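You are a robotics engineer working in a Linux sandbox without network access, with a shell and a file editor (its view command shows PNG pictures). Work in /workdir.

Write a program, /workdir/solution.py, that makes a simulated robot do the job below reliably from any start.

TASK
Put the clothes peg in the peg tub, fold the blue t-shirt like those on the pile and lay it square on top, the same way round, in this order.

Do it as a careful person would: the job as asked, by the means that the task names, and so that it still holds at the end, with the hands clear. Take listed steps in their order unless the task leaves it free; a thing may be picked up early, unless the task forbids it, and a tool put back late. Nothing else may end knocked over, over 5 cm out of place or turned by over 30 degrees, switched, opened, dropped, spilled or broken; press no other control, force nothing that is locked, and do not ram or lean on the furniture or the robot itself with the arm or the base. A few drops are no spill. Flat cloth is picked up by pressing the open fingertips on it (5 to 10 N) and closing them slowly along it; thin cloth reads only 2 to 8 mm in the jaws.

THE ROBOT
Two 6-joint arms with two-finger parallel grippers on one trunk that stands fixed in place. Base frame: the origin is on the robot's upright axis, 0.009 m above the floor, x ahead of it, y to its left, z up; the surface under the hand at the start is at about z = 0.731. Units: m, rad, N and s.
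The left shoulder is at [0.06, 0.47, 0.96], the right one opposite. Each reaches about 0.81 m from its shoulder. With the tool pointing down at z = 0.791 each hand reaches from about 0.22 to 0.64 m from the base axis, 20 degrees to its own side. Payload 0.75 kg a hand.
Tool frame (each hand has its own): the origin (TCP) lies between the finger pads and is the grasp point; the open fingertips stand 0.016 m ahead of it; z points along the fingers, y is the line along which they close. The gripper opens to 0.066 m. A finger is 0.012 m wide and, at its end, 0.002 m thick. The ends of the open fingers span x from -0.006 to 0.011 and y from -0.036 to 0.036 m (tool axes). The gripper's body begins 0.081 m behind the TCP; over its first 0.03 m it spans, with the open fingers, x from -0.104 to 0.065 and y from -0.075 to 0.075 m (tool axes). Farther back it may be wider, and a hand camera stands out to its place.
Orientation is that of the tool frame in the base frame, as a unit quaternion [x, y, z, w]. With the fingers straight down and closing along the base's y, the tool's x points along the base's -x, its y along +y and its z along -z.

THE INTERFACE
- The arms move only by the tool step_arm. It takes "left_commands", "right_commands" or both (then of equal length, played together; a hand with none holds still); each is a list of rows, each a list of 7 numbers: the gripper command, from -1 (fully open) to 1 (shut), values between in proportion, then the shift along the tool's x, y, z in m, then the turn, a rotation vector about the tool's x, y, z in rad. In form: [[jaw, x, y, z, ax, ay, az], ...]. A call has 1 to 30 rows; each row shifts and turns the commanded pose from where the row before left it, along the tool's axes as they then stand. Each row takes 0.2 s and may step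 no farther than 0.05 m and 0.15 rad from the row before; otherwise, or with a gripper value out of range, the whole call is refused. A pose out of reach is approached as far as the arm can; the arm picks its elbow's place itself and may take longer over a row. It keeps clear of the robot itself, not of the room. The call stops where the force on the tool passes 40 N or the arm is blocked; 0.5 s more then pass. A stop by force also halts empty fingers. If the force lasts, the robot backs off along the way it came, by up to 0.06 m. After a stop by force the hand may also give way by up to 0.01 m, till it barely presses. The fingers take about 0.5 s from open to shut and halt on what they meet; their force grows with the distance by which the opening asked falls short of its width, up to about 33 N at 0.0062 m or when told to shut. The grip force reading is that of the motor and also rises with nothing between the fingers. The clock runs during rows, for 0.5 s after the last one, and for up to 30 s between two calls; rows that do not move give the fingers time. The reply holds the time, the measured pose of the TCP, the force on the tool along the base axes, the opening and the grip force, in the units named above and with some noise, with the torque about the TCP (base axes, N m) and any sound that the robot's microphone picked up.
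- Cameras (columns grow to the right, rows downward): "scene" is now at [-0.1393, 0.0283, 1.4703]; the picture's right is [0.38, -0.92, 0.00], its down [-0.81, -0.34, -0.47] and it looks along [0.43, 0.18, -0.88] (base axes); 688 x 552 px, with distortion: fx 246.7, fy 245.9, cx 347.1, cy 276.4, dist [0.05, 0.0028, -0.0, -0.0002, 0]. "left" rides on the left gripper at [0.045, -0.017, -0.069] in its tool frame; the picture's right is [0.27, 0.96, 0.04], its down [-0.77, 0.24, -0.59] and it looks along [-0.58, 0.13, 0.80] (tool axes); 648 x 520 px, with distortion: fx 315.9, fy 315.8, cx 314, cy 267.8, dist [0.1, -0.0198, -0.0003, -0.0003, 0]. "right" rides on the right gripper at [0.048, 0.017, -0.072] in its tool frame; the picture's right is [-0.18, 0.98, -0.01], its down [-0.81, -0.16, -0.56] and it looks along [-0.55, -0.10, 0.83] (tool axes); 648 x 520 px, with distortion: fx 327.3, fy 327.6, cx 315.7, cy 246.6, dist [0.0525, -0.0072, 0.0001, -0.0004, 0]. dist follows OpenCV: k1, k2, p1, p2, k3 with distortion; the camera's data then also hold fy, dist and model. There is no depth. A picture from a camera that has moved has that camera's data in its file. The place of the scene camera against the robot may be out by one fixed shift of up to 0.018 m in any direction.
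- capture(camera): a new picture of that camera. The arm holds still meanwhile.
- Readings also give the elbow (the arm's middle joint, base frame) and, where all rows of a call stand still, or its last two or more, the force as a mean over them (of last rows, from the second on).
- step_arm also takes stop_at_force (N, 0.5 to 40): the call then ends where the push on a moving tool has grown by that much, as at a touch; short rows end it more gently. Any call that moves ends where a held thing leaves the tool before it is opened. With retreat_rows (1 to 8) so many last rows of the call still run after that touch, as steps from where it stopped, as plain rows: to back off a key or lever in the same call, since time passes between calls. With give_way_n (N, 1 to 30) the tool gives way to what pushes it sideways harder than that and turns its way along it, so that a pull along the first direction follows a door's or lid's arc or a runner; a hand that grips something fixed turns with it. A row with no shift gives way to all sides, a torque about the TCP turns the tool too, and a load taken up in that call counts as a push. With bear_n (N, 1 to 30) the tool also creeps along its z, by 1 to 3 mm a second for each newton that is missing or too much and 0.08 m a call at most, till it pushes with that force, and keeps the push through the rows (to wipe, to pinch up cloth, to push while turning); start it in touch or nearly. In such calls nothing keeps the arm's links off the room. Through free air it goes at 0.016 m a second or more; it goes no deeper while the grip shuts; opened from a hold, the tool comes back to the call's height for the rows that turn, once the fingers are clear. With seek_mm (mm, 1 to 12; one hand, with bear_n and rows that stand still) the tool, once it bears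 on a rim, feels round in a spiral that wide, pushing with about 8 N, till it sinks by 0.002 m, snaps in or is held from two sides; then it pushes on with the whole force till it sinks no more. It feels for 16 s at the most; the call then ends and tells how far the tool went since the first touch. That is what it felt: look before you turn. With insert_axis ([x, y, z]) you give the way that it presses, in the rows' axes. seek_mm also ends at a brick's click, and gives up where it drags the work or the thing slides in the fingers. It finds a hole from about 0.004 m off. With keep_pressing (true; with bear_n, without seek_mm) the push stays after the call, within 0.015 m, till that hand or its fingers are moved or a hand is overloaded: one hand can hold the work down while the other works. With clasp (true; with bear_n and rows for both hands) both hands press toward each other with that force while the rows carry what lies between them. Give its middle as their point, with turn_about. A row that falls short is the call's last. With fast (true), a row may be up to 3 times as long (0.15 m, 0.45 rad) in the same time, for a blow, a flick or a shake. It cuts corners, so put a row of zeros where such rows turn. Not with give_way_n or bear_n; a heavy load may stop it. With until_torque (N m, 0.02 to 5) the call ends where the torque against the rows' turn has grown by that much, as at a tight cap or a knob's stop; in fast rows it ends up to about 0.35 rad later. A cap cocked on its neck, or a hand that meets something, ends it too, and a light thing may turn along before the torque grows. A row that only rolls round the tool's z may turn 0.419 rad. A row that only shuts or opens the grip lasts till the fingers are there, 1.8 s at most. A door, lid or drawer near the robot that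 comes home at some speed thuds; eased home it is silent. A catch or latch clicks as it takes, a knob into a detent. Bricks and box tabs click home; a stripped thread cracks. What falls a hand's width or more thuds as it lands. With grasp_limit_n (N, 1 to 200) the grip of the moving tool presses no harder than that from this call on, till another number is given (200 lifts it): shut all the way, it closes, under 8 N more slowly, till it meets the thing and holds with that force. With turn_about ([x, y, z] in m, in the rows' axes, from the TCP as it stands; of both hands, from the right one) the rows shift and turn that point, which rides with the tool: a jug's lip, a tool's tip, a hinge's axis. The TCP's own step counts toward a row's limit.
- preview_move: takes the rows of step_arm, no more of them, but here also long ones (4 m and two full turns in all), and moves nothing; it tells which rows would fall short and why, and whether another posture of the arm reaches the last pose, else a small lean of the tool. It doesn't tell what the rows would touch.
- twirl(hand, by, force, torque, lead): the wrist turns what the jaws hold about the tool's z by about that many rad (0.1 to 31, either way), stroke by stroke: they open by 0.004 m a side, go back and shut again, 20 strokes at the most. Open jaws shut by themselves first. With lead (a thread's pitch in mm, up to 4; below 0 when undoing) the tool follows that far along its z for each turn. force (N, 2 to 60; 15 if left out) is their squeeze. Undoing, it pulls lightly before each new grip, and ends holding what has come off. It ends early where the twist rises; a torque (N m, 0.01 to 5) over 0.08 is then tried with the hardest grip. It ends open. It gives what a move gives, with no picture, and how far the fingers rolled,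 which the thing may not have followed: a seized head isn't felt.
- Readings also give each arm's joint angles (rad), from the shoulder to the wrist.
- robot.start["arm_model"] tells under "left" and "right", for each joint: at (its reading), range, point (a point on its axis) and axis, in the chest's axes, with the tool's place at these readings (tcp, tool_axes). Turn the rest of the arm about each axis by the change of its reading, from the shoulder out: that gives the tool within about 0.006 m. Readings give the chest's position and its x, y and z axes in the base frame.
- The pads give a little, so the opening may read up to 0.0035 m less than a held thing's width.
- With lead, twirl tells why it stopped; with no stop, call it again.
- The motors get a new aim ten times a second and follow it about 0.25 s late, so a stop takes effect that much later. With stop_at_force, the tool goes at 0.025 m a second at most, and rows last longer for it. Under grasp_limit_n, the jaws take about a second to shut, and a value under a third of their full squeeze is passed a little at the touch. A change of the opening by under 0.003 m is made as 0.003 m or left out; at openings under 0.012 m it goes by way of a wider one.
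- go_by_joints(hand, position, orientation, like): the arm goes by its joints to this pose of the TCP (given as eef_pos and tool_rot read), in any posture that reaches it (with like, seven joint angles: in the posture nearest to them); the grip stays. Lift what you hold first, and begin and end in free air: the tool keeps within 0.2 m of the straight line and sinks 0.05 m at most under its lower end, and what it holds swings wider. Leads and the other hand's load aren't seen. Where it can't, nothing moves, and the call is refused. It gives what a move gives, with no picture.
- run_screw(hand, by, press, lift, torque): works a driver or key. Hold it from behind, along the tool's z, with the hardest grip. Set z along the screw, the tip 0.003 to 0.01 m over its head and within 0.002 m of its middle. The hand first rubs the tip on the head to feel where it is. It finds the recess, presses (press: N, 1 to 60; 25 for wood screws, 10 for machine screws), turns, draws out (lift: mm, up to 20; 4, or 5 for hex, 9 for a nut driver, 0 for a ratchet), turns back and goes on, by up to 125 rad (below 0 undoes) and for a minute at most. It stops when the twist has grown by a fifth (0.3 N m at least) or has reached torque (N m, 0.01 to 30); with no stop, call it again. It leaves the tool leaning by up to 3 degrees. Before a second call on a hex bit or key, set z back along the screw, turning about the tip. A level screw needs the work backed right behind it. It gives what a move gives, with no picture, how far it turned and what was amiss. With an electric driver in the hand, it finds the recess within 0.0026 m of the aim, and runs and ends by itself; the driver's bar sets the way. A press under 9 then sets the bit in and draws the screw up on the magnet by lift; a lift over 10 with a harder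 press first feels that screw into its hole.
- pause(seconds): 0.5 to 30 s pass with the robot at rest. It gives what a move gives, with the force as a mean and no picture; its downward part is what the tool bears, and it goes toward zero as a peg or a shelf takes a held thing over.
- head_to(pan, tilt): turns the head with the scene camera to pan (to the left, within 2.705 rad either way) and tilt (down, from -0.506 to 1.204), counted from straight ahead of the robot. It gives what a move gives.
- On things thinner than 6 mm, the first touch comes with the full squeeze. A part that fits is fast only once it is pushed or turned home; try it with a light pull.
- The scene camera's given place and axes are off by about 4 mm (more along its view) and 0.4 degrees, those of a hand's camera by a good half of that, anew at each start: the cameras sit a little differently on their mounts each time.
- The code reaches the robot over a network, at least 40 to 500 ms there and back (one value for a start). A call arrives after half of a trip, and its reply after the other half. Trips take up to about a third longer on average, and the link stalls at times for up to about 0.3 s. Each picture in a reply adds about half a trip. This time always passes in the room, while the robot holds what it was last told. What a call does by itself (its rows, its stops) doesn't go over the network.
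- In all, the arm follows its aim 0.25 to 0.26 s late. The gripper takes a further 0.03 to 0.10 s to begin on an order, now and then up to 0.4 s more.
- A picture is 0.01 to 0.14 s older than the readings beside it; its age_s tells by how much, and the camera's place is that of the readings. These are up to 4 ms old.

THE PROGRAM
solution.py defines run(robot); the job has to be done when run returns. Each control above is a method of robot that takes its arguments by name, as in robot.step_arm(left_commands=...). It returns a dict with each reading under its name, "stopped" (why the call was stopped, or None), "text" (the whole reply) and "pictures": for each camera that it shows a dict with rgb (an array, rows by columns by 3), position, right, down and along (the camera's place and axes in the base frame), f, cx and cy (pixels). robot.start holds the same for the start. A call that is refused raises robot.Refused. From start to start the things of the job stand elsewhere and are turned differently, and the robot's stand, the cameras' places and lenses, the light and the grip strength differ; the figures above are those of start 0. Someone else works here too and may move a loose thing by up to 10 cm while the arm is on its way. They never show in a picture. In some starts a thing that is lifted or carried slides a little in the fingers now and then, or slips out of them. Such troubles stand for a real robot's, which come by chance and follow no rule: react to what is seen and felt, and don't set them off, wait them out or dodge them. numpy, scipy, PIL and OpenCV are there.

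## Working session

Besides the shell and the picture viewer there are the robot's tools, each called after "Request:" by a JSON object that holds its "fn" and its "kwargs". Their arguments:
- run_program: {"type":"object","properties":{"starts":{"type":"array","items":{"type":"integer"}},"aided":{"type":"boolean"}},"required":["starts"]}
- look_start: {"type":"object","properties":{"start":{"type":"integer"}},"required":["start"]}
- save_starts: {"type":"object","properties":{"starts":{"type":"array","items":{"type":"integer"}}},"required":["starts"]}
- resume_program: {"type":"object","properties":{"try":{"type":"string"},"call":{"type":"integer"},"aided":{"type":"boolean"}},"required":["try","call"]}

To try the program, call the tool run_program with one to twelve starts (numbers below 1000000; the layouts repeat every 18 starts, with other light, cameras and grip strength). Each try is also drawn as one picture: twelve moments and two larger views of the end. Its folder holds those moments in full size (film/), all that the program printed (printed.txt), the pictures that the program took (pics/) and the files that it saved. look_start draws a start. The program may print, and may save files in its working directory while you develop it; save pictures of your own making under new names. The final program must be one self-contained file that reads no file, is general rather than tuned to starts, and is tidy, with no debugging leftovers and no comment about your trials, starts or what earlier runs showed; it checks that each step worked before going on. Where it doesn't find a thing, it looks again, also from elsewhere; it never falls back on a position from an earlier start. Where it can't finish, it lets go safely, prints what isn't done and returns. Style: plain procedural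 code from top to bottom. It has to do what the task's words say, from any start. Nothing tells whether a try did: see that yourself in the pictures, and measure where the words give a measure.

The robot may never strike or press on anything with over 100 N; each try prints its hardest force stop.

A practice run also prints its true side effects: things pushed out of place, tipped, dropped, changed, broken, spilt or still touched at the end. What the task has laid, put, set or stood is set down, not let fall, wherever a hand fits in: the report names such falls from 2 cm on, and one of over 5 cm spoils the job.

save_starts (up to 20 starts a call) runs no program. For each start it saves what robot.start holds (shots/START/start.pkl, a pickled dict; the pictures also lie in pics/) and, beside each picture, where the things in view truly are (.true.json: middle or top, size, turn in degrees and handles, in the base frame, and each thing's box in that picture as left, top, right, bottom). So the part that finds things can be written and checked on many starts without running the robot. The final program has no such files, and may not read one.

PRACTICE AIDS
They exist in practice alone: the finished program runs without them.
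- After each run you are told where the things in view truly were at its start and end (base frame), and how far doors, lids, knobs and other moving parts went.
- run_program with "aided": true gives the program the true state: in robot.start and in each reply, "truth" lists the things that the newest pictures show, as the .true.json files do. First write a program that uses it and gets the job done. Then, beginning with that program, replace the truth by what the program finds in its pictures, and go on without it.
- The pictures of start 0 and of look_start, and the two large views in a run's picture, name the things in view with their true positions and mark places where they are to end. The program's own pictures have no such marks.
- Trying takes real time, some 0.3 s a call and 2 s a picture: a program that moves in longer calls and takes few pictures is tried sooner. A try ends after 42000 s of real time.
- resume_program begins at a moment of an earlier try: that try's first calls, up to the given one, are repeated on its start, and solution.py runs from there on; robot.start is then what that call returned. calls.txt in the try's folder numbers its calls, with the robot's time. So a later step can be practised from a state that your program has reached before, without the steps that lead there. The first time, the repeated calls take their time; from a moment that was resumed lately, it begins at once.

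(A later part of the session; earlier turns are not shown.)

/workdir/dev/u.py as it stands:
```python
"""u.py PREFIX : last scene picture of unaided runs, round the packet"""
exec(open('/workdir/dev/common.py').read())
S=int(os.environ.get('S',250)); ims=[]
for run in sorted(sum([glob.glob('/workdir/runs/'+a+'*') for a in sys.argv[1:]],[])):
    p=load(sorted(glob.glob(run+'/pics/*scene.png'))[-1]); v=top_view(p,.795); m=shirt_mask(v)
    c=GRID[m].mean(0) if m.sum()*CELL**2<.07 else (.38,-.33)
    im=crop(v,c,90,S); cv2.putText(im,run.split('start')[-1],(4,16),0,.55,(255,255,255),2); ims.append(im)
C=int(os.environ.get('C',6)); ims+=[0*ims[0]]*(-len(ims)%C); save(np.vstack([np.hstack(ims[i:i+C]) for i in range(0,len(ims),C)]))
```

Request:
{"fn": "run_program", "kwargs": {"starts": [480,481,483,484,488,489,490,491,492,493,494,495]}}

```text
start 480: the program ran to its end; ended at 365 s after 193 calls; force stops 0; side effects: none; picture: runs/068_start480/film.png
truly, at the start (base frame, m): clothes peg middle [0.462, -0.138, 0.746], turned 12.0 degrees; peg tub top [0.472, 0.372, 0.742], turned -57.0 degrees; blue t-shirt middle [0.41, 0.064, 0.74], its own corners (two of the hem, then the upper outer ends) [[0.65, -0.091, 0.74], [0.634, 0.242, 0.74], [0.284, 0.311, 0.741], [0.308, -0.193, 0.741]], the middle of its top edge [0.208, 0.055, 0.74], 100% lying open; peg tub middle [0.472, 0.372, 0.759], turned -57.0 degrees; oil bottle middle [0.323, 0.46, 0.788], turned -103.0 degrees; vinegar bottle middle [0.427, 0.47, 0.788], turned -69.0 degrees; folded yellow t-shirt middle [0.421, -0.323, 0.769], turned -84.0 degrees; folded white t-shirt middle [0.421, -0.318, 0.748], turned -87.0 degrees; red cap middle [0.464, 0.592, 0.748], turned -126.0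 degrees
truly, at the end (base frame, m): clothes peg middle [0.474, 0.383, 0.75], turned -145.0 degrees; peg tub top [0.474, 0.373, 0.742], turned -57.0 degrees; blue t-shirt middle [0.422, -0.33, 0.79], its own corners (two of the hem, then the upper outer ends) [[0.514, -0.296, 0.781], [0.496, -0.351, 0.784], [0.467, -0.296, 0.784], [0.456, -0.381, 0.789]], the middle of its top edge [0.542, -0.311, 0.78], 30% lying open; oil bottle middle [0.323, 0.46, 0.788], turned -103.0 degrees; vinegar bottle middle [0.427, 0.47, 0.788], turned -69.0 degrees; cruet stand middle [0.321, 0.615, 0.805], turned -97.0 degrees; red cap middle [0.464, 0.592, 0.748], turned -126.0 degrees; pepper shaker middle [0.213, 0.609, 0.763], turned -72.0 degrees; peg tub middle [0.474, 0.373, 0.759], turned -57.0 degrees; folded yellow t-shirt middle [0.426, -0.323, 0.769], turned -87.0 degrees; salt shaker middle [0.223, 0.679, 0.763], turned -79.0 degrees; folded white t-shirt middle [0.427, -0.322, 0.748], turned -88.0 degrees; green cap middle [0.468, 0.702, 0.748], turned -85.0 degrees; cruet leaflet middle [0.69, 0.719, 0.863], turned -87.0 degrees

start 481: the program ran to its end; ended at 328 s after 217 calls; force stops 0; side effects: none; picture: runs/068_start481/film.png
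truly, at the start (base frame, m): clothes peg middle [0.55, -0.178, 0.745], turned 5.0 degrees; peg tub top [0.456, 0.372, 0.741], turned -84.0 degrees; blue t-shirt middle [0.416, 0.059, 0.74], its own corners (two of the hem, then the upper outer ends) [[0.646, -0.106, 0.739], [0.584, 0.095, 0.75], [0.311, 0.314, 0.738], [0.298, -0.189, 0.74]], the middle of its top edge [0.214, 0.065, 0.739], 100% lying open; peg tub middle [0.456, 0.372, 0.758], turned -84.0 degrees; oil bottle middle [0.356, 0.449, 0.787], turned -129.0 degrees; folded yellow t-shirt middle [0.339, -0.333, 0.768], turned -94.0 degrees; folded white t-shirt middle [0.338, -0.333, 0.747], turned -97.0 degrees; vinegar bottle middle [0.455, 0.49, 0.787], turned -81.0 degrees; shaker cap middle [0.241, 0.462, 0.746], turned -35.0 degrees
truly, at the end (base frame, m): clothes peg middle [0.457, 0.373, 0.75], turned -169.0 degrees; peg tub top [0.457, 0.372, 0.741], turned -84.0 degrees; blue t-shirt middle [0.351, -0.343, 0.791], its own corners (two of the hem, then the upper outer ends) [[0.45, -0.334, 0.78], [0.422, -0.401, 0.781], [0.417, -0.333, 0.78], [0.36, -0.39, 0.788]], the middle of its top edge [0.462, -0.363, 0.781], 30% lying open; oil bottle middle [0.356, 0.449, 0.787], turned -129.0 degrees; vinegar bottle middle [0.455, 0.49, 0.787], turned -81.0 degrees; cruet stand middle [0.372, 0.607, 0.803], turned -91.0 degrees; shaker cap middle [0.239, 0.55, 0.746], turned -109.0 degrees; pepper shaker middle [0.241, 0.619, 0.762], turned -74.0 degrees; folded yellow t-shirt middle [0.36, -0.338, 0.768], turned -106.0 degrees; shaker cap middle [0.241, 0.462, 0.746], turned -35.0 degrees; salt shaker middle [0.275, 0.669, 0.762], turned -71.0 degrees; red cap middle [0.516, 0.581, 0.747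], turned -50.0 degrees; folded white t-shirt middle [0.356, -0.34, 0.747], turned -107.0 degrees; peg tub middle [0.457, 0.372, 0.758], turned -84.0 degrees; green cap middle [0.462, 0.701, 0.747], turned -144.0 degrees; cruet leaflet middle [0.732, 0.698, 0.873], turned -91.0 degrees

start 483: the program ran to its end; ended at 327 s after 201 calls; force stops 0; side effects: none; picture: runs/068_start483/film.png
truly, at the start (base frame, m): clothes peg middle [0.478, -0.207, 0.741], turned -40.0 degrees; peg tub top [0.655, 0.264, 0.737], turned -119.0 degrees; blue t-shirt middle [0.417, 0.033, 0.737], its own corners (two of the hem, then the upper outer ends) [[0.633, -0.156, 0.735], [0.662, 0.176, 0.736], [0.323, 0.289, 0.735], [0.266, -0.108, 0.759]], the middle of its top edge [0.216, 0.044, 0.735], 100% lying open; folded yellow t-shirt middle [0.344, -0.365, 0.765], turned -91.0 degrees; oil bottle middle [0.345, 0.395, 0.789], turned -69.0 degrees; folded white t-shirt middle [0.345, -0.361, 0.743], turned -94.0 degrees; shaker cap middle [0.245, 0.452, 0.743], turned -61.0 degrees; vinegar bottle middle [0.493, 0.453, 0.789], turned -141.0 degrees; peg tub middle [0.655, 0.264, 0.753], turned -119.0 degrees
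truly, at the end (base frame, m): clothes peg middle [0.654, 0.268, 0.745], turned 157.0 degrees; peg tub top [0.655, 0.264, 0.737], turned -119.0 degrees; blue t-shirt middle [0.338, -0.358, 0.787], its own corners (two of the hem, then the upper outer ends) [[0.423, -0.324, 0.776], [0.42, -0.397, 0.779], [0.398, -0.337, 0.776], [0.366, -0.385, 0.79]], the middle of its top edge [0.458, -0.347, 0.776], 31% lying open; oil bottle middle [0.345, 0.395, 0.789], turned -69.0 degrees; pepper shaker middle [0.301, 0.588, 0.762], turned -95.0 degrees; shaker cap middle [0.294, 0.525, 0.743], turned -95.0 degrees; cruet stand middle [0.414, 0.579, 0.808], turned -95.0 degrees; vinegar bottle middle [0.493, 0.453, 0.789], turned -141.0 degrees; folded yellow t-shirt middle [0.346, -0.362, 0.765], turned -89.0 degrees; shaker cap middle [0.245, 0.452, 0.743], turned -61.0 degrees; salt shaker middle [0.269, 0.645, 0.762], turned -88.0 degrees; folded white t-shirt middle [0.349, -0.358, 0.743], turned -91.0 degrees; red cap middle [0.55, 0.553, 0.745], turned -136.0 degrees; green cap middle [0.541, 0.664, 0.745], turned -111.0 degrees

start 484: the program ran to its end; ended at 359 s after 238 calls; force stops 0; side effects: none; picture: runs/068_start484/film.png
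truly, at the start (base frame, m): clothes peg middle [0.557, -0.142, 0.741], turned 7.0 degrees; peg tub top [0.534, 0.378, 0.737], turned -54.0 degrees; blue t-shirt middle [0.433, 0.049, 0.735], its own corners (two of the hem, then the upper outer ends) [[0.668, -0.113, 0.735], [0.541, 0.128, 0.751], [0.319, 0.301, 0.735], [0.321, -0.203, 0.736]], the middle of its top edge [0.233, 0.049, 0.735], 100% lying open; oil bottle middle [0.33, 0.399, 0.785], turned -108.0 degrees; peg tub middle [0.534, 0.378, 0.754], turned -54.0 degrees; vinegar bottle middle [0.465, 0.475, 0.785], turned -64.0 degrees; shaker cap middle [0.258, 0.444, 0.742], turned -117.0 degrees; folded yellow t-shirt middle [0.451, -0.335, 0.764], turned -85.0 degrees; folded white t-shirt middle [0.451, -0.329, 0.743], turned -88.0 degrees; red cap middle [0.532, 0.517, 0.743], turned -55.0 degrees
truly, at the end (base frame, m): clothes peg middle [0.534, 0.372, 0.746], turned -143.0 degrees; peg tub top [0.538, 0.378, 0.737], turned -54.0 degrees; blue t-shirt middle [0.453, -0.34, 0.788], its own corners (two of the hem, then the upper outer ends) [[0.533, -0.315, 0.779], [0.534, -0.37, 0.779], [0.514, -0.315, 0.776], [0.483, -0.387, 0.794]], the middle of its top edge [0.577, -0.33, 0.775], 31% lying open; vinegar bottle middle [0.465, 0.475, 0.785], turned -64.0 degrees; oil bottle middle [0.33, 0.399, 0.785], turned -108.0 degrees; cruet stand middle [0.379, 0.61, 0.803], turned -75.0 degrees; shaker cap middle [0.258, 0.444, 0.742], turned -117.0 degrees; shaker cap middle [0.227, 0.545, 0.742], turned -36.0 degrees; pepper shaker middle [0.227, 0.615, 0.759], turned -119.0 degrees; red cap middle [0.532, 0.517, 0.743], turned -55.0 degrees; folded yellow t-shirt middle [0.458, -0.335, 0.764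], turned -91.0 degrees; folded white t-shirt middle [0.456, -0.335, 0.743], turned -91.0 degrees; salt shaker middle [0.242, 0.681, 0.759], turned -44.0 degrees; peg tub middle [0.538, 0.378, 0.754], turned -54.0 degrees; green cap middle [0.537, 0.672, 0.743], turned -84.0 degrees

start 488: the program ran to its end; ended at 309 s after 199 calls; force stops 0; side effects: none; picture: runs/068_start488/film.png
truly, at the start (base frame, m): clothes peg middle [0.546, -0.133, 0.743], turned 3.0 degrees; peg tub top [0.541, 0.366, 0.739], turned -102.0 degrees; blue t-shirt middle [0.438, 0.065, 0.737], its own corners (two of the hem, then the upper outer ends) [[0.673, -0.096, 0.737], [0.666, 0.236, 0.737], [0.318, 0.315, 0.738], [0.328, -0.189, 0.738]], the middle of its top edge [0.235, 0.061, 0.737], 100% lying open; oil bottle middle [0.385, 0.476, 0.79], turned -104.0 degrees; shaker cap middle [0.246, 0.43, 0.745], turned -131.0 degrees; vinegar bottle middle [0.465, 0.481, 0.79], turned -73.0 degrees; peg tub middle [0.541, 0.366, 0.754], turned -102.0 degrees; shaker cap middle [0.225, 0.555, 0.745], turned -72.0 degrees; folded yellow t-shirt middle [0.37, -0.349, 0.766], turned -97.0 degrees; cruet stand middle [0.378, 0.609, 0.809], turned -89.0 degrees; red cap middle [0.538, 0.557, 0.746], turned -97.0 degrees; pepper shaker middle [0.256, 0.617, 0.763], turned -100.0 degrees; folded white t-shirt middle [0.368, -0.352, 0.745], turned -100.0 degrees
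truly, at the end (base frame, m): clothes peg middle [0.535, 0.367, 0.747], turned 171.0 degrees; peg tub top [0.544, 0.365, 0.739], turned -102.0 degrees; blue t-shirt middle [0.367, -0.352, 0.788], its own corners (two of the hem, then the upper outer ends) [[0.459, -0.353, 0.778], [0.444, -0.409, 0.779], [0.423, -0.335, 0.777], [0.375, -0.404, 0.788]], the middle of its top edge [0.482, -0.367, 0.778], 29% lying open; oil bottle middle [0.385, 0.476, 0.79], turned -104.0 degrees; vinegar bottle middle [0.465, 0.481, 0.79], turned -73.0 degrees; cruet stand middle [0.378, 0.609, 0.809], turned -89.0 degrees; pepper shaker middle [0.256, 0.617, 0.763], turned -100.0 degrees; folded yellow t-shirt middle [0.375, -0.35, 0.766], turned -101.0 degrees; shaker cap middle [0.225, 0.555, 0.745], turned -72.0 degrees; shaker cap middle [0.246, 0.43, 0.745], turned -131.0 degrees; folded white t-shirt middle [0.374, -0.354, 0.745], turned -103.0 degrees; red cap middle [0.538, 0.557, 0.746], turned -97.0 degrees; green cap middle [0.527, 0.627, 0.746], turned -91.0 degrees; salt shaker middle [0.232, 0.678, 0.763], turned -50.0 degrees; peg tub middle [0.544, 0.365, 0.754], turned -102.0 degrees; cruet leaflet middle [0.734, 0.711, 0.867], turned -89.0 degrees

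start 489: the program ran to its end; ended at 322 s after 196 calls; force stops 0; side effects: none; picture: runs/068_start489/film.png
truly, at the start (base frame, m): clothes peg middle [0.485, -0.141, 0.743], turned -14.0 degrees; peg tub top [0.563, 0.371, 0.739], turned -56.0 degrees; blue t-shirt middle [0.428, 0.075, 0.739], its own corners (two of the hem, then the upper outer ends) [[0.664, -0.081, 0.737], [0.643, 0.25, 0.737], [0.29, 0.312, 0.737], [0.368, -0.065, 0.763]], the middle of its top edge [0.224, 0.053, 0.737], 94% lying open; oil bottle middle [0.339, 0.437, 0.786], turned -117.0 degrees; vinegar bottle middle [0.426, 0.437, 0.786], turned -137.0 degrees; shaker cap middle [0.233, 0.454, 0.744], turned -75.0 degrees; peg tub middle [0.563, 0.371, 0.755], turned -56.0 degrees; folded yellow t-shirt middle [0.405, -0.332, 0.766], turned -72.0 degrees; shaker cap middle [0.237, 0.524, 0.744], turned -95.0 degrees; folded white t-shirt middle [0.403, -0.323, 0.745], turned -75.0 degrees
truly, at the end (base frame, m): clothes peg middle [0.567, 0.38, 0.747], turned -146.0 degrees; peg tub top [0.564, 0.371, 0.739], turned -57.0 degrees; blue t-shirt middle [0.403, -0.33, 0.79], its own corners (two of the hem, then the upper outer ends) [[0.478, -0.298, 0.783], [0.486, -0.328, 0.781], [0.439, -0.295, 0.778], [0.451, -0.362, 0.797]], the middle of its top edge [0.518, -0.301, 0.776], 29% lying open; oil bottle middle [0.339, 0.437, 0.786], turned -117.0 degrees; vinegar bottle middle [0.426, 0.437, 0.786], turned -137.0 degrees; cruet stand middle [0.351, 0.621, 0.803], turned -66.0 degrees; shaker cap middle [0.237, 0.524, 0.744], turned -95.0 degrees; red cap middle [0.471, 0.603, 0.745], turned -105.0 degrees; pepper shaker middle [0.238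, 0.615, 0.761], turned -68.0 degrees; shaker cap middle [0.233, 0.454, 0.744], turned -75.0 degrees; folded yellow t-shirt middle [0.407, -0.334, 0.766], turned -75.0 degrees; folded white t-shirt middle [0.409, -0.326, 0.745], turned -77.0 degrees; green cap middle [0.458, 0.693, 0.745], turned -96.0 degrees; salt shaker middle [0.19, 0.654, 0.761], turned -112.0 degrees; peg tub middle [0.564, 0.371, 0.755], turned -57.0 degrees; cruet leaflet middle [0.699, 0.727, 0.872], turned -87.0 degrees

start 490: the program ran to its end; ended at 315 s after 205 calls; force stops 0; side effects: none; picture: runs/068_start490/film.png
truly, at the start (base frame, m): clothes peg middle [0.592, -0.2, 0.746], turned -7.0 degrees; peg tub top [0.566, 0.3, 0.742], turned -87.0 degrees; blue t-shirt middle [0.417, 0.041, 0.741], its own corners (two of the hem, then the upper outer ends) [[0.644, -0.13, 0.74], [0.652, 0.202, 0.741], [0.308, 0.265, 0.746], [0.295, -0.207, 0.741]], the middle of its top edge [0.215, 0.048, 0.74], 100% lying open; folded yellow t-shirt middle [0.38, -0.334, 0.77], turned -100.0 degrees; folded white t-shirt middle [0.378, -0.336, 0.748], turned -103.0 degrees; shaker cap middle [0.25, 0.414, 0.747], turned -47.0 degrees; vinegar bottle middle [0.375, 0.447, 0.788], turned -32.0 degrees; peg tub middle [0.566, 0.3, 0.758], turned -87.0 degrees; oil bottle middle [0.304, 0.463, 0.788], turned -53.0 degrees
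truly, at the end (base frame, m): clothes peg middle [0.56, 0.3, 0.75], turned -175.0 degrees; peg tub top [0.566, 0.3, 0.742], turned -87.0 degrees; blue t-shirt middle [0.369, -0.331, 0.792], its own corners (two of the hem, then the upper outer ends) [[0.472, -0.319, 0.781], [0.431, -0.353, 0.784], [0.431, -0.322, 0.787], [0.373, -0.363, 0.792]], the middle of its top edge [0.482, -0.365, 0.782], 31% lying open; vinegar bottle middle [0.375, 0.447, 0.788], turned -32.0 degrees; oil bottle middle [0.304, 0.463, 0.788], turned -53.0 degrees; cruet stand middle [0.415, 0.597, 0.804], turned -127.0 degrees; pepper shaker middle [0.238, 0.577, 0.763], turned -132.0 degrees; shaker cap middle [0.23, 0.499, 0.747], turned -134.0 degrees; folded yellow t-shirt middle [0.381, -0.337, 0.77], turned -103.0 degrees; shaker cap middle [0.25, 0.414, 0.747], turned -47.0 degrees; green cap middle [0.522, 0.578, 0.748], turned -40.0 degrees; red cap middle [0.542, 0.523, 0.748], turned -49.0 degrees; folded white t-shirt middle [0.378, -0.337, 0.748], turned -105.0 degrees; salt shaker middle [0.231, 0.674, 0.763], turned -127.0 degrees; peg tub middle [0.566, 0.3, 0.758], turned -87.0 degrees; cruet leaflet middle [0.743, 0.674, 0.872], turned -91.0 degrees

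start 491: the program ran to its end; ended at 381 s after 230 calls; force stops 0; side effects: none; picture: runs/068_start491/film.png
truly, at the start (base frame, m): clothes peg middle [0.441, -0.191, 0.742], turned -42.0 degrees; peg tub top [0.654, 0.258, 0.737], turned -93.0 degrees; blue t-shirt middle [0.434, 0.04, 0.737], its own corners (two of the hem, then the upper outer ends) [[0.646, -0.152, 0.735], [0.675, 0.18, 0.736], [0.337, 0.294, 0.736], [0.269, -0.148, 0.735]], the middle of its top edge [0.285, 0.085, 0.745], 95% lying open; vinegar bottle middle [0.472, 0.387, 0.786], turned -61.0 degrees; oil bottle middle [0.375, 0.422, 0.786], turned -102.0 degrees; folded yellow t-shirt middle [0.377, -0.36, 0.765], turned -99.0 degrees; folded white t-shirt middle [0.375, -0.361, 0.744], turned -101.0 degrees; shaker cap middle [0.262, 0.411, 0.743], turned -105.0 degrees; peg tub middle [0.654, 0.258, 0.752], turned -93.0 degrees; shaker cap middle [0.267, 0.51, 0.743], turned -81.0 degrees
truly, at the end (base frame, m): clothes peg middle [0.657, 0.261, 0.746], turned -180.0 degrees; peg tub top [0.655, 0.259, 0.737], turned -92.0 degrees; blue t-shirt middle [0.383, -0.365, 0.787], its own corners (two of the hem, then the upper outer ends) [[0.471, -0.348, 0.779], [0.451, -0.412, 0.78], [0.448, -0.342, 0.776], [0.419, -0.396, 0.787]], the middle of its top edge [0.495, -0.406, 0.772], 31% lying open; oil bottle middle [0.375, 0.422, 0.786], turned -102.0 degrees; vinegar bottle middle [0.472, 0.387, 0.786], turned -61.0 degrees; shaker cap middle [0.267, 0.51, 0.743], turned -81.0 degrees; pepper shaker middle [0.298, 0.613, 0.76], turned -96.0 degrees; cruet stand middle [0.424, 0.603, 0.804], turned -110.0 degrees; folded yellow t-shirt middle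 [0.383, -0.361, 0.765], turned -105.0 degrees; shaker cap middle [0.262, 0.411, 0.743], turned -105.0 degrees; folded white t-shirt middle [0.381, -0.366, 0.744], turned -106.0 degrees; red cap middle [0.557, 0.5, 0.744], turned -35.0 degrees; green cap middle [0.529, 0.596, 0.744], turned -64.0 degrees; salt shaker middle [0.277, 0.674, 0.76], turned -108.0 degrees; peg tub middle [0.655, 0.259, 0.752], turned -92.0 degrees

start 492: the program ran to its end; ended at 334 s after 226 calls; force stops 0; side effects: none; picture: runs/068_start492/film.png
truly, at the start (base frame, m): clothes peg middle [0.554, -0.206, 0.743], turned 8.0 degrees; peg tub top [0.588, 0.268, 0.738], turned -111.0 degrees; blue t-shirt middle [0.446, 0.021, 0.736], its own corners (two of the hem, then the upper outer ends) [[0.664, -0.163, 0.736], [0.689, 0.169, 0.736], [0.35, 0.281, 0.737], [0.312, -0.222, 0.737]], the middle of its top edge [0.243, 0.036, 0.736], 100% lying open; oil bottle middle [0.403, 0.398, 0.788], turned -90.0 degrees; shaker cap middle [0.282, 0.401, 0.744], turned -75.0 degrees; vinegar bottle middle [0.507, 0.378, 0.788], turned -96.0 degrees; peg tub middle [0.588, 0.268, 0.754], turned -111.0 degrees; folded yellow t-shirt middle [0.366, -0.365, 0.765], turned -94.0 degrees; folded white t-shirt middle [0.365, -0.362, 0.744], turned -97.0 degrees
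truly, at the end (base frame, m): clothes peg middle [0.593, 0.283, 0.747], turned 166.0 degrees; peg tub top [0.592, 0.277, 0.738], turned -111.0 degrees; blue t-shirt middle [0.382, -0.372, 0.791], its own corners (two of the hem, then the upper outer ends) [[0.475, -0.352, 0.777], [0.463, -0.397, 0.778], [0.453, -0.364, 0.785], [0.392, -0.411, 0.792]], the middle of its top edge [0.494, -0.382, 0.772], 30% lying open; oil bottle middle [0.403, 0.398, 0.788], turned -90.0 degrees; pepper shaker middle [0.326, 0.576, 0.761], turned -94.0 degrees; shaker cap middle [0.3, 0.518, 0.744], turned -109.0 degrees; cruet stand middle [0.439, 0.568, 0.806], turned -94.0 degrees; shaker cap middle [0.282, 0.401, 0.744], turned -75.0 degrees; folded yellow t-shirt middle [0.377, -0.369, 0.765], turned -100.0 degrees; salt shaker middle [0.319, 0.661, 0.761], turned -53.0 degrees; vinegar bottle middle [0.507, 0.378, 0.788], turned -96.0 degrees; red cap middle [0.531, 0.445, 0.745], turned -39.0 degrees; folded white t-shirt middle [0.375, -0.368, 0.744], turned -102.0 degrees; green cap middle [0.597, 0.563, 0.745], turned -118.0 degrees; peg tub middle [0.592, 0.277, 0.754], turned -111.0 degrees

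start 493: the program ran to its end; ended at 441 s after 236 calls; force stops 0; side effects: none; picture: runs/068_start493/film.png
truly, at the start (base frame, m): clothes peg middle [0.531, -0.105, 0.747], turned -3.0 degrees; peg tub top [0.492, 0.349, 0.743], turned -72.0 degrees; blue t-shirt middle [0.413, 0.095, 0.741], its own corners (two of the hem, then the upper outer ends) [[0.656, -0.054, 0.74], [0.632, 0.278, 0.741], [0.28, 0.339, 0.742], [0.317, -0.165, 0.742]], the middle of its top edge [0.211, 0.081, 0.74], 100% lying open; peg tub middle [0.492, 0.349, 0.758], turned -72.0 degrees; vinegar bottle middle [0.393, 0.504, 0.795], turned -79.0 degrees; oil bottle middle [0.292, 0.474, 0.795], turned -75.0 degrees; red cap middle [0.494, 0.567, 0.75], turned -41.0 degrees; folded yellow t-shirt middle [0.49, -0.296, 0.77], turned -76.0 degrees; folded white t-shirt middle [0.489, -0.287, 0.749], turned -79.0 degrees; shaker cap middle [0.236, 0.525, 0.749], turned -75.0 degrees; green cap middle [0.445, 0.658, 0.75], turned -74.0 degrees; cruet stand middle [0.329, 0.63, 0.814], turned -76.0 degrees
truly, at the end (base frame, m): clothes peg middle [0.487, 0.353, 0.751], turned -165.0 degrees; peg tub top [0.492, 0.349, 0.743], turned -72.0 degrees; blue t-shirt middle [0.485, -0.305, 0.794], its own corners (two of the hem, then the upper outer ends) [[0.563, -0.275, 0.786], [0.562, -0.297, 0.782], [0.518, -0.273, 0.781], [0.525, -0.343, 0.799]], the middle of its top edge [0.602, -0.281, 0.782], 29% lying open; vinegar bottle middle [0.393, 0.504, 0.795], turned -79.0 degrees; oil bottle middle [0.292, 0.474, 0.795], turned -75.0 degrees; cruet stand middle [0.329, 0.63, 0.814], turned -76.0 degrees; shaker cap middle [0.236, 0.525, 0.749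], turned -75.0 degrees; red cap middle [0.494, 0.567, 0.75], turned -41.0 degrees; green cap middle [0.445, 0.658, 0.75], turned -74.0 degrees; peg tub middle [0.492, 0.349, 0.758], turned -72.0 degrees; folded yellow t-shirt middle [0.494, -0.298, 0.77], turned -82.0 degrees; folded white t-shirt middle [0.497, -0.294, 0.749], turned -82.0 degrees; salt shaker middle [0.194, 0.714, 0.767], turned -93.0 degrees; cruet leaflet middle [0.676, 0.756, 0.877], turned -86.0 degrees

start 494: the program ran to its end; ended at 337 s after 205 calls; force stops 0; side effects: none; picture: runs/068_start494/film.png
truly, at the start (base frame, m): clothes peg middle [0.557, -0.214, 0.743], turned 4.0 degrees; peg tub top [0.546, 0.357, 0.74], turned -119.0 degrees; blue t-shirt middle [0.423, 0.036, 0.739], its own corners (two of the hem, then the upper outer ends) [[0.647, -0.137, 0.737], [0.655, 0.195, 0.737], [0.308, 0.286, 0.738], [0.38, -0.118, 0.762]], the middle of its top edge [0.223, 0.033, 0.737], 98% lying open; folded yellow t-shirt middle [0.329, -0.361, 0.767], turned -86.0 degrees; folded white t-shirt middle [0.33, -0.355, 0.745], turned -89.0 degrees; oil bottle middle [0.353, 0.422, 0.786], turned -133.0 degrees; vinegar bottle middle [0.444, 0.429, 0.786], turned -67.0 degrees; shaker cap middle [0.233, 0.447, 0.744], turned -44.0 degrees; peg tub middle [0.546, 0.357, 0.756], turned -119.0 degrees
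truly, at the end (base frame, m): clothes peg middle [0.548, 0.357, 0.747], turned 151.0 degrees; peg tub top [0.546, 0.357, 0.74], turned -119.0 degrees; blue t-shirt middle [0.322, -0.355, 0.788], its own corners (two of the hem, then the upper outer ends) [[0.406, -0.32, 0.778], [0.407, -0.368, 0.784], [0.376, -0.321, 0.778], [0.333, -0.374, 0.793]], the middle of its top edge [0.439, -0.354, 0.778], 30% lying open; oil bottle middle [0.353, 0.422, 0.786], turned -133.0 degrees; vinegar bottle middle [0.444, 0.429, 0.786], turned -67.0 degrees; cruet stand middle [0.407, 0.59, 0.803], turned -78.0 degrees; pepper shaker middle [0.259, 0.594, 0.761], turned -58.0 degrees; shaker cap middle [0.244, 0.534, 0.744], turned -78.0 degrees; folded yellow t-shirt middle [0.329, -0.356, 0.767], turned -88.0 degrees; shaker cap middle [0.233, 0.447, 0.744], turned -44.0 degrees; green cap middle [0.524, 0.593, 0.746], turned -117.0 degrees; salt shaker middle [0.258, 0.654, 0.761], turned -87.0 degrees; folded white t-shirt middle [0.33, -0.354, 0.745], turned -89.0 degrees; peg tub middle [0.546, 0.357, 0.756], turned -119.0 degrees; cruet leaflet middle [0.747, 0.667, 0.865], turned -92.0 degrees

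start 495: the program ran to its end; ended at 426 s after 258 calls; force stops 0; side effects: none; picture: runs/068_start495/film.png
truly, at the start (base frame, m): clothes peg middle [0.447, -0.157, 0.743], turned 21.0 degrees; peg tub top [0.397, 0.353, 0.738], turned -85.0 degrees; blue t-shirt middle [0.411, 0.063, 0.737], its own corners (two of the hem, then the upper outer ends) [[0.641, -0.107, 0.736], [0.636, 0.226, 0.737], [0.288, 0.306, 0.736], [0.382, -0.036, 0.765]], the middle of its top edge [0.207, 0.051, 0.736], 96% lying open; vinegar bottle middle [0.438, 0.467, 0.786], turned -110.0 degrees; peg tub middle [0.397, 0.353, 0.755], turned -85.0 degrees; oil bottle middle [0.346, 0.472, 0.786], turned -85.0 degrees; red cap middle [0.477, 0.609, 0.745], turned -94.0 degrees; shaker cap middle [0.208, 0.463, 0.744], turned -98.0 degrees; cruet stand middle [0.342, 0.616, 0.804], turned -95.0 degrees; green cap middle [0.463, 0.693, 0.745], turned -108.0 degrees; pepper shaker middle [0.208, 0.594, 0.761], turned -98.0 degrees; folded yellow t-shirt middle [0.429, -0.324, 0.766], turned -92.0 degrees; folded white t-shirt middle [0.427, -0.324, 0.744], turned -94.0 degrees; cruet leaflet middle [0.699, 0.704, 0.869], turned -88.0 degrees
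truly, at the end (base frame, m): clothes peg middle [0.397, 0.351, 0.747], turned -169.0 degrees; peg tub top [0.398, 0.353, 0.738], turned -85.0 degrees; blue t-shirt middle [0.435, -0.331, 0.789], its own corners (two of the hem, then the upper outer ends) [[0.52, -0.3, 0.777], [0.521, -0.347, 0.781], [0.484, -0.286, 0.782], [0.457, -0.355, 0.787]], the middle of its top edge [0.552, -0.336, 0.777], 30% lying open; oil bottle middle [0.346, 0.472, 0.786], turned -85.0 degrees; vinegar bottle middle [0.438, 0.467, 0.786], turned -110.0 degrees; cruet stand middle [0.342, 0.616, 0.804], turned -95.0 degrees; peg tub middle [0.398, 0.353, 0.755], turned -85.0 degrees; shaker cap middle [0.208, 0.463, 0.744], turned -98.0 degrees; red cap middle [0.477, 0.609, 0.745], turned -94.0 degrees; pepper shaker middle [0.208, 0.594, 0.761], turned -98.0 degrees; folded yellow t-shirt middle [0.439, -0.327, 0.766], turned -89.0 degrees; folded white t-shirt middle [0.436, -0.325, 0.744], turned -92.0 degrees; salt shaker middle [0.187, 0.65, 0.761], turned -55.0 degrees; green cap middle [0.463, 0.693, 0.745], turned -108.0 degrees; cruet leaflet middle [0.699, 0.704, 0.869], turned -88.0 degrees
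```

```bash
cd /workdir && S=220 python3 dev/um.py 068; cp dev/t.png dev/t1.png; S=220 python3 dev/u.py 068; python3 -c "
import cv2,numpy as np
cv2.imwrite('/workdir/dev/t.png',np.vstack([cv2.imread('/workdir/dev/t1.png'),cv2.imread('/workdir/dev/t.png')]))"; cat runs/068*/printed.txt
```

```text
480 N-107 F 110 R -99 L  92 rect 223 x 195 turn   0 fill 94 short 0 [ 0.382 -0.088] 7
481 N-111 F 104 R-101 L  94 rect 220 x 200 turn   1 fill 93 short 0 [ 0.37  -0.118] -5
483 N-110 F 108 R -99 L 102 rect 223 x 204 turn  -2 fill 92 short 1 [ 0.35  -0.108] -8
484 N-109 F 121 R -98 L  96 rect 233 x 199 turn   2 fill 90 short -4 [ 0.402 -0.072] 14
488 N-108 F 104 R -98 L  96 rect 222 x 195 turn  -2 fill 91 short 5 [ 0.372 -0.094] 0
489 N-110 F 114 R -90 L 102 rect 231 x 196 turn  -2 fill 89 short -3 [ 0.362 -0.09 ] 0
490 N-120 F 101 R-102 L 110 rect 227 x 202 turn  -7 fill 92 short 10 [ 0.382 -0.094] 2
491 N-104 F 107 R -99 L  93 rect 215 x 198 turn  -0 fill 91 short -0 [ 0.376 -0.082] 1
492 N-102 F 122 R -94 L 100 rect 224 x 200 turn   2 fill 86 short -11 [ 0.38  -0.092] 0
493 N-116 F 108 R-100 L  96 rect 231 x 202 turn   1 fill 88 short 2 [ 0.41  -0.062] 20
494 N-110 F 104 R -99 L  99 rect 224 x 200 turn  -6 fill 90 short 3 [ 0.314 -0.112] -8
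495 N-103 F 113 R-101 L  98 rect 223 x 198 turn  -2 fill 93 short 0 [ 0.412 -0.064] 16
```

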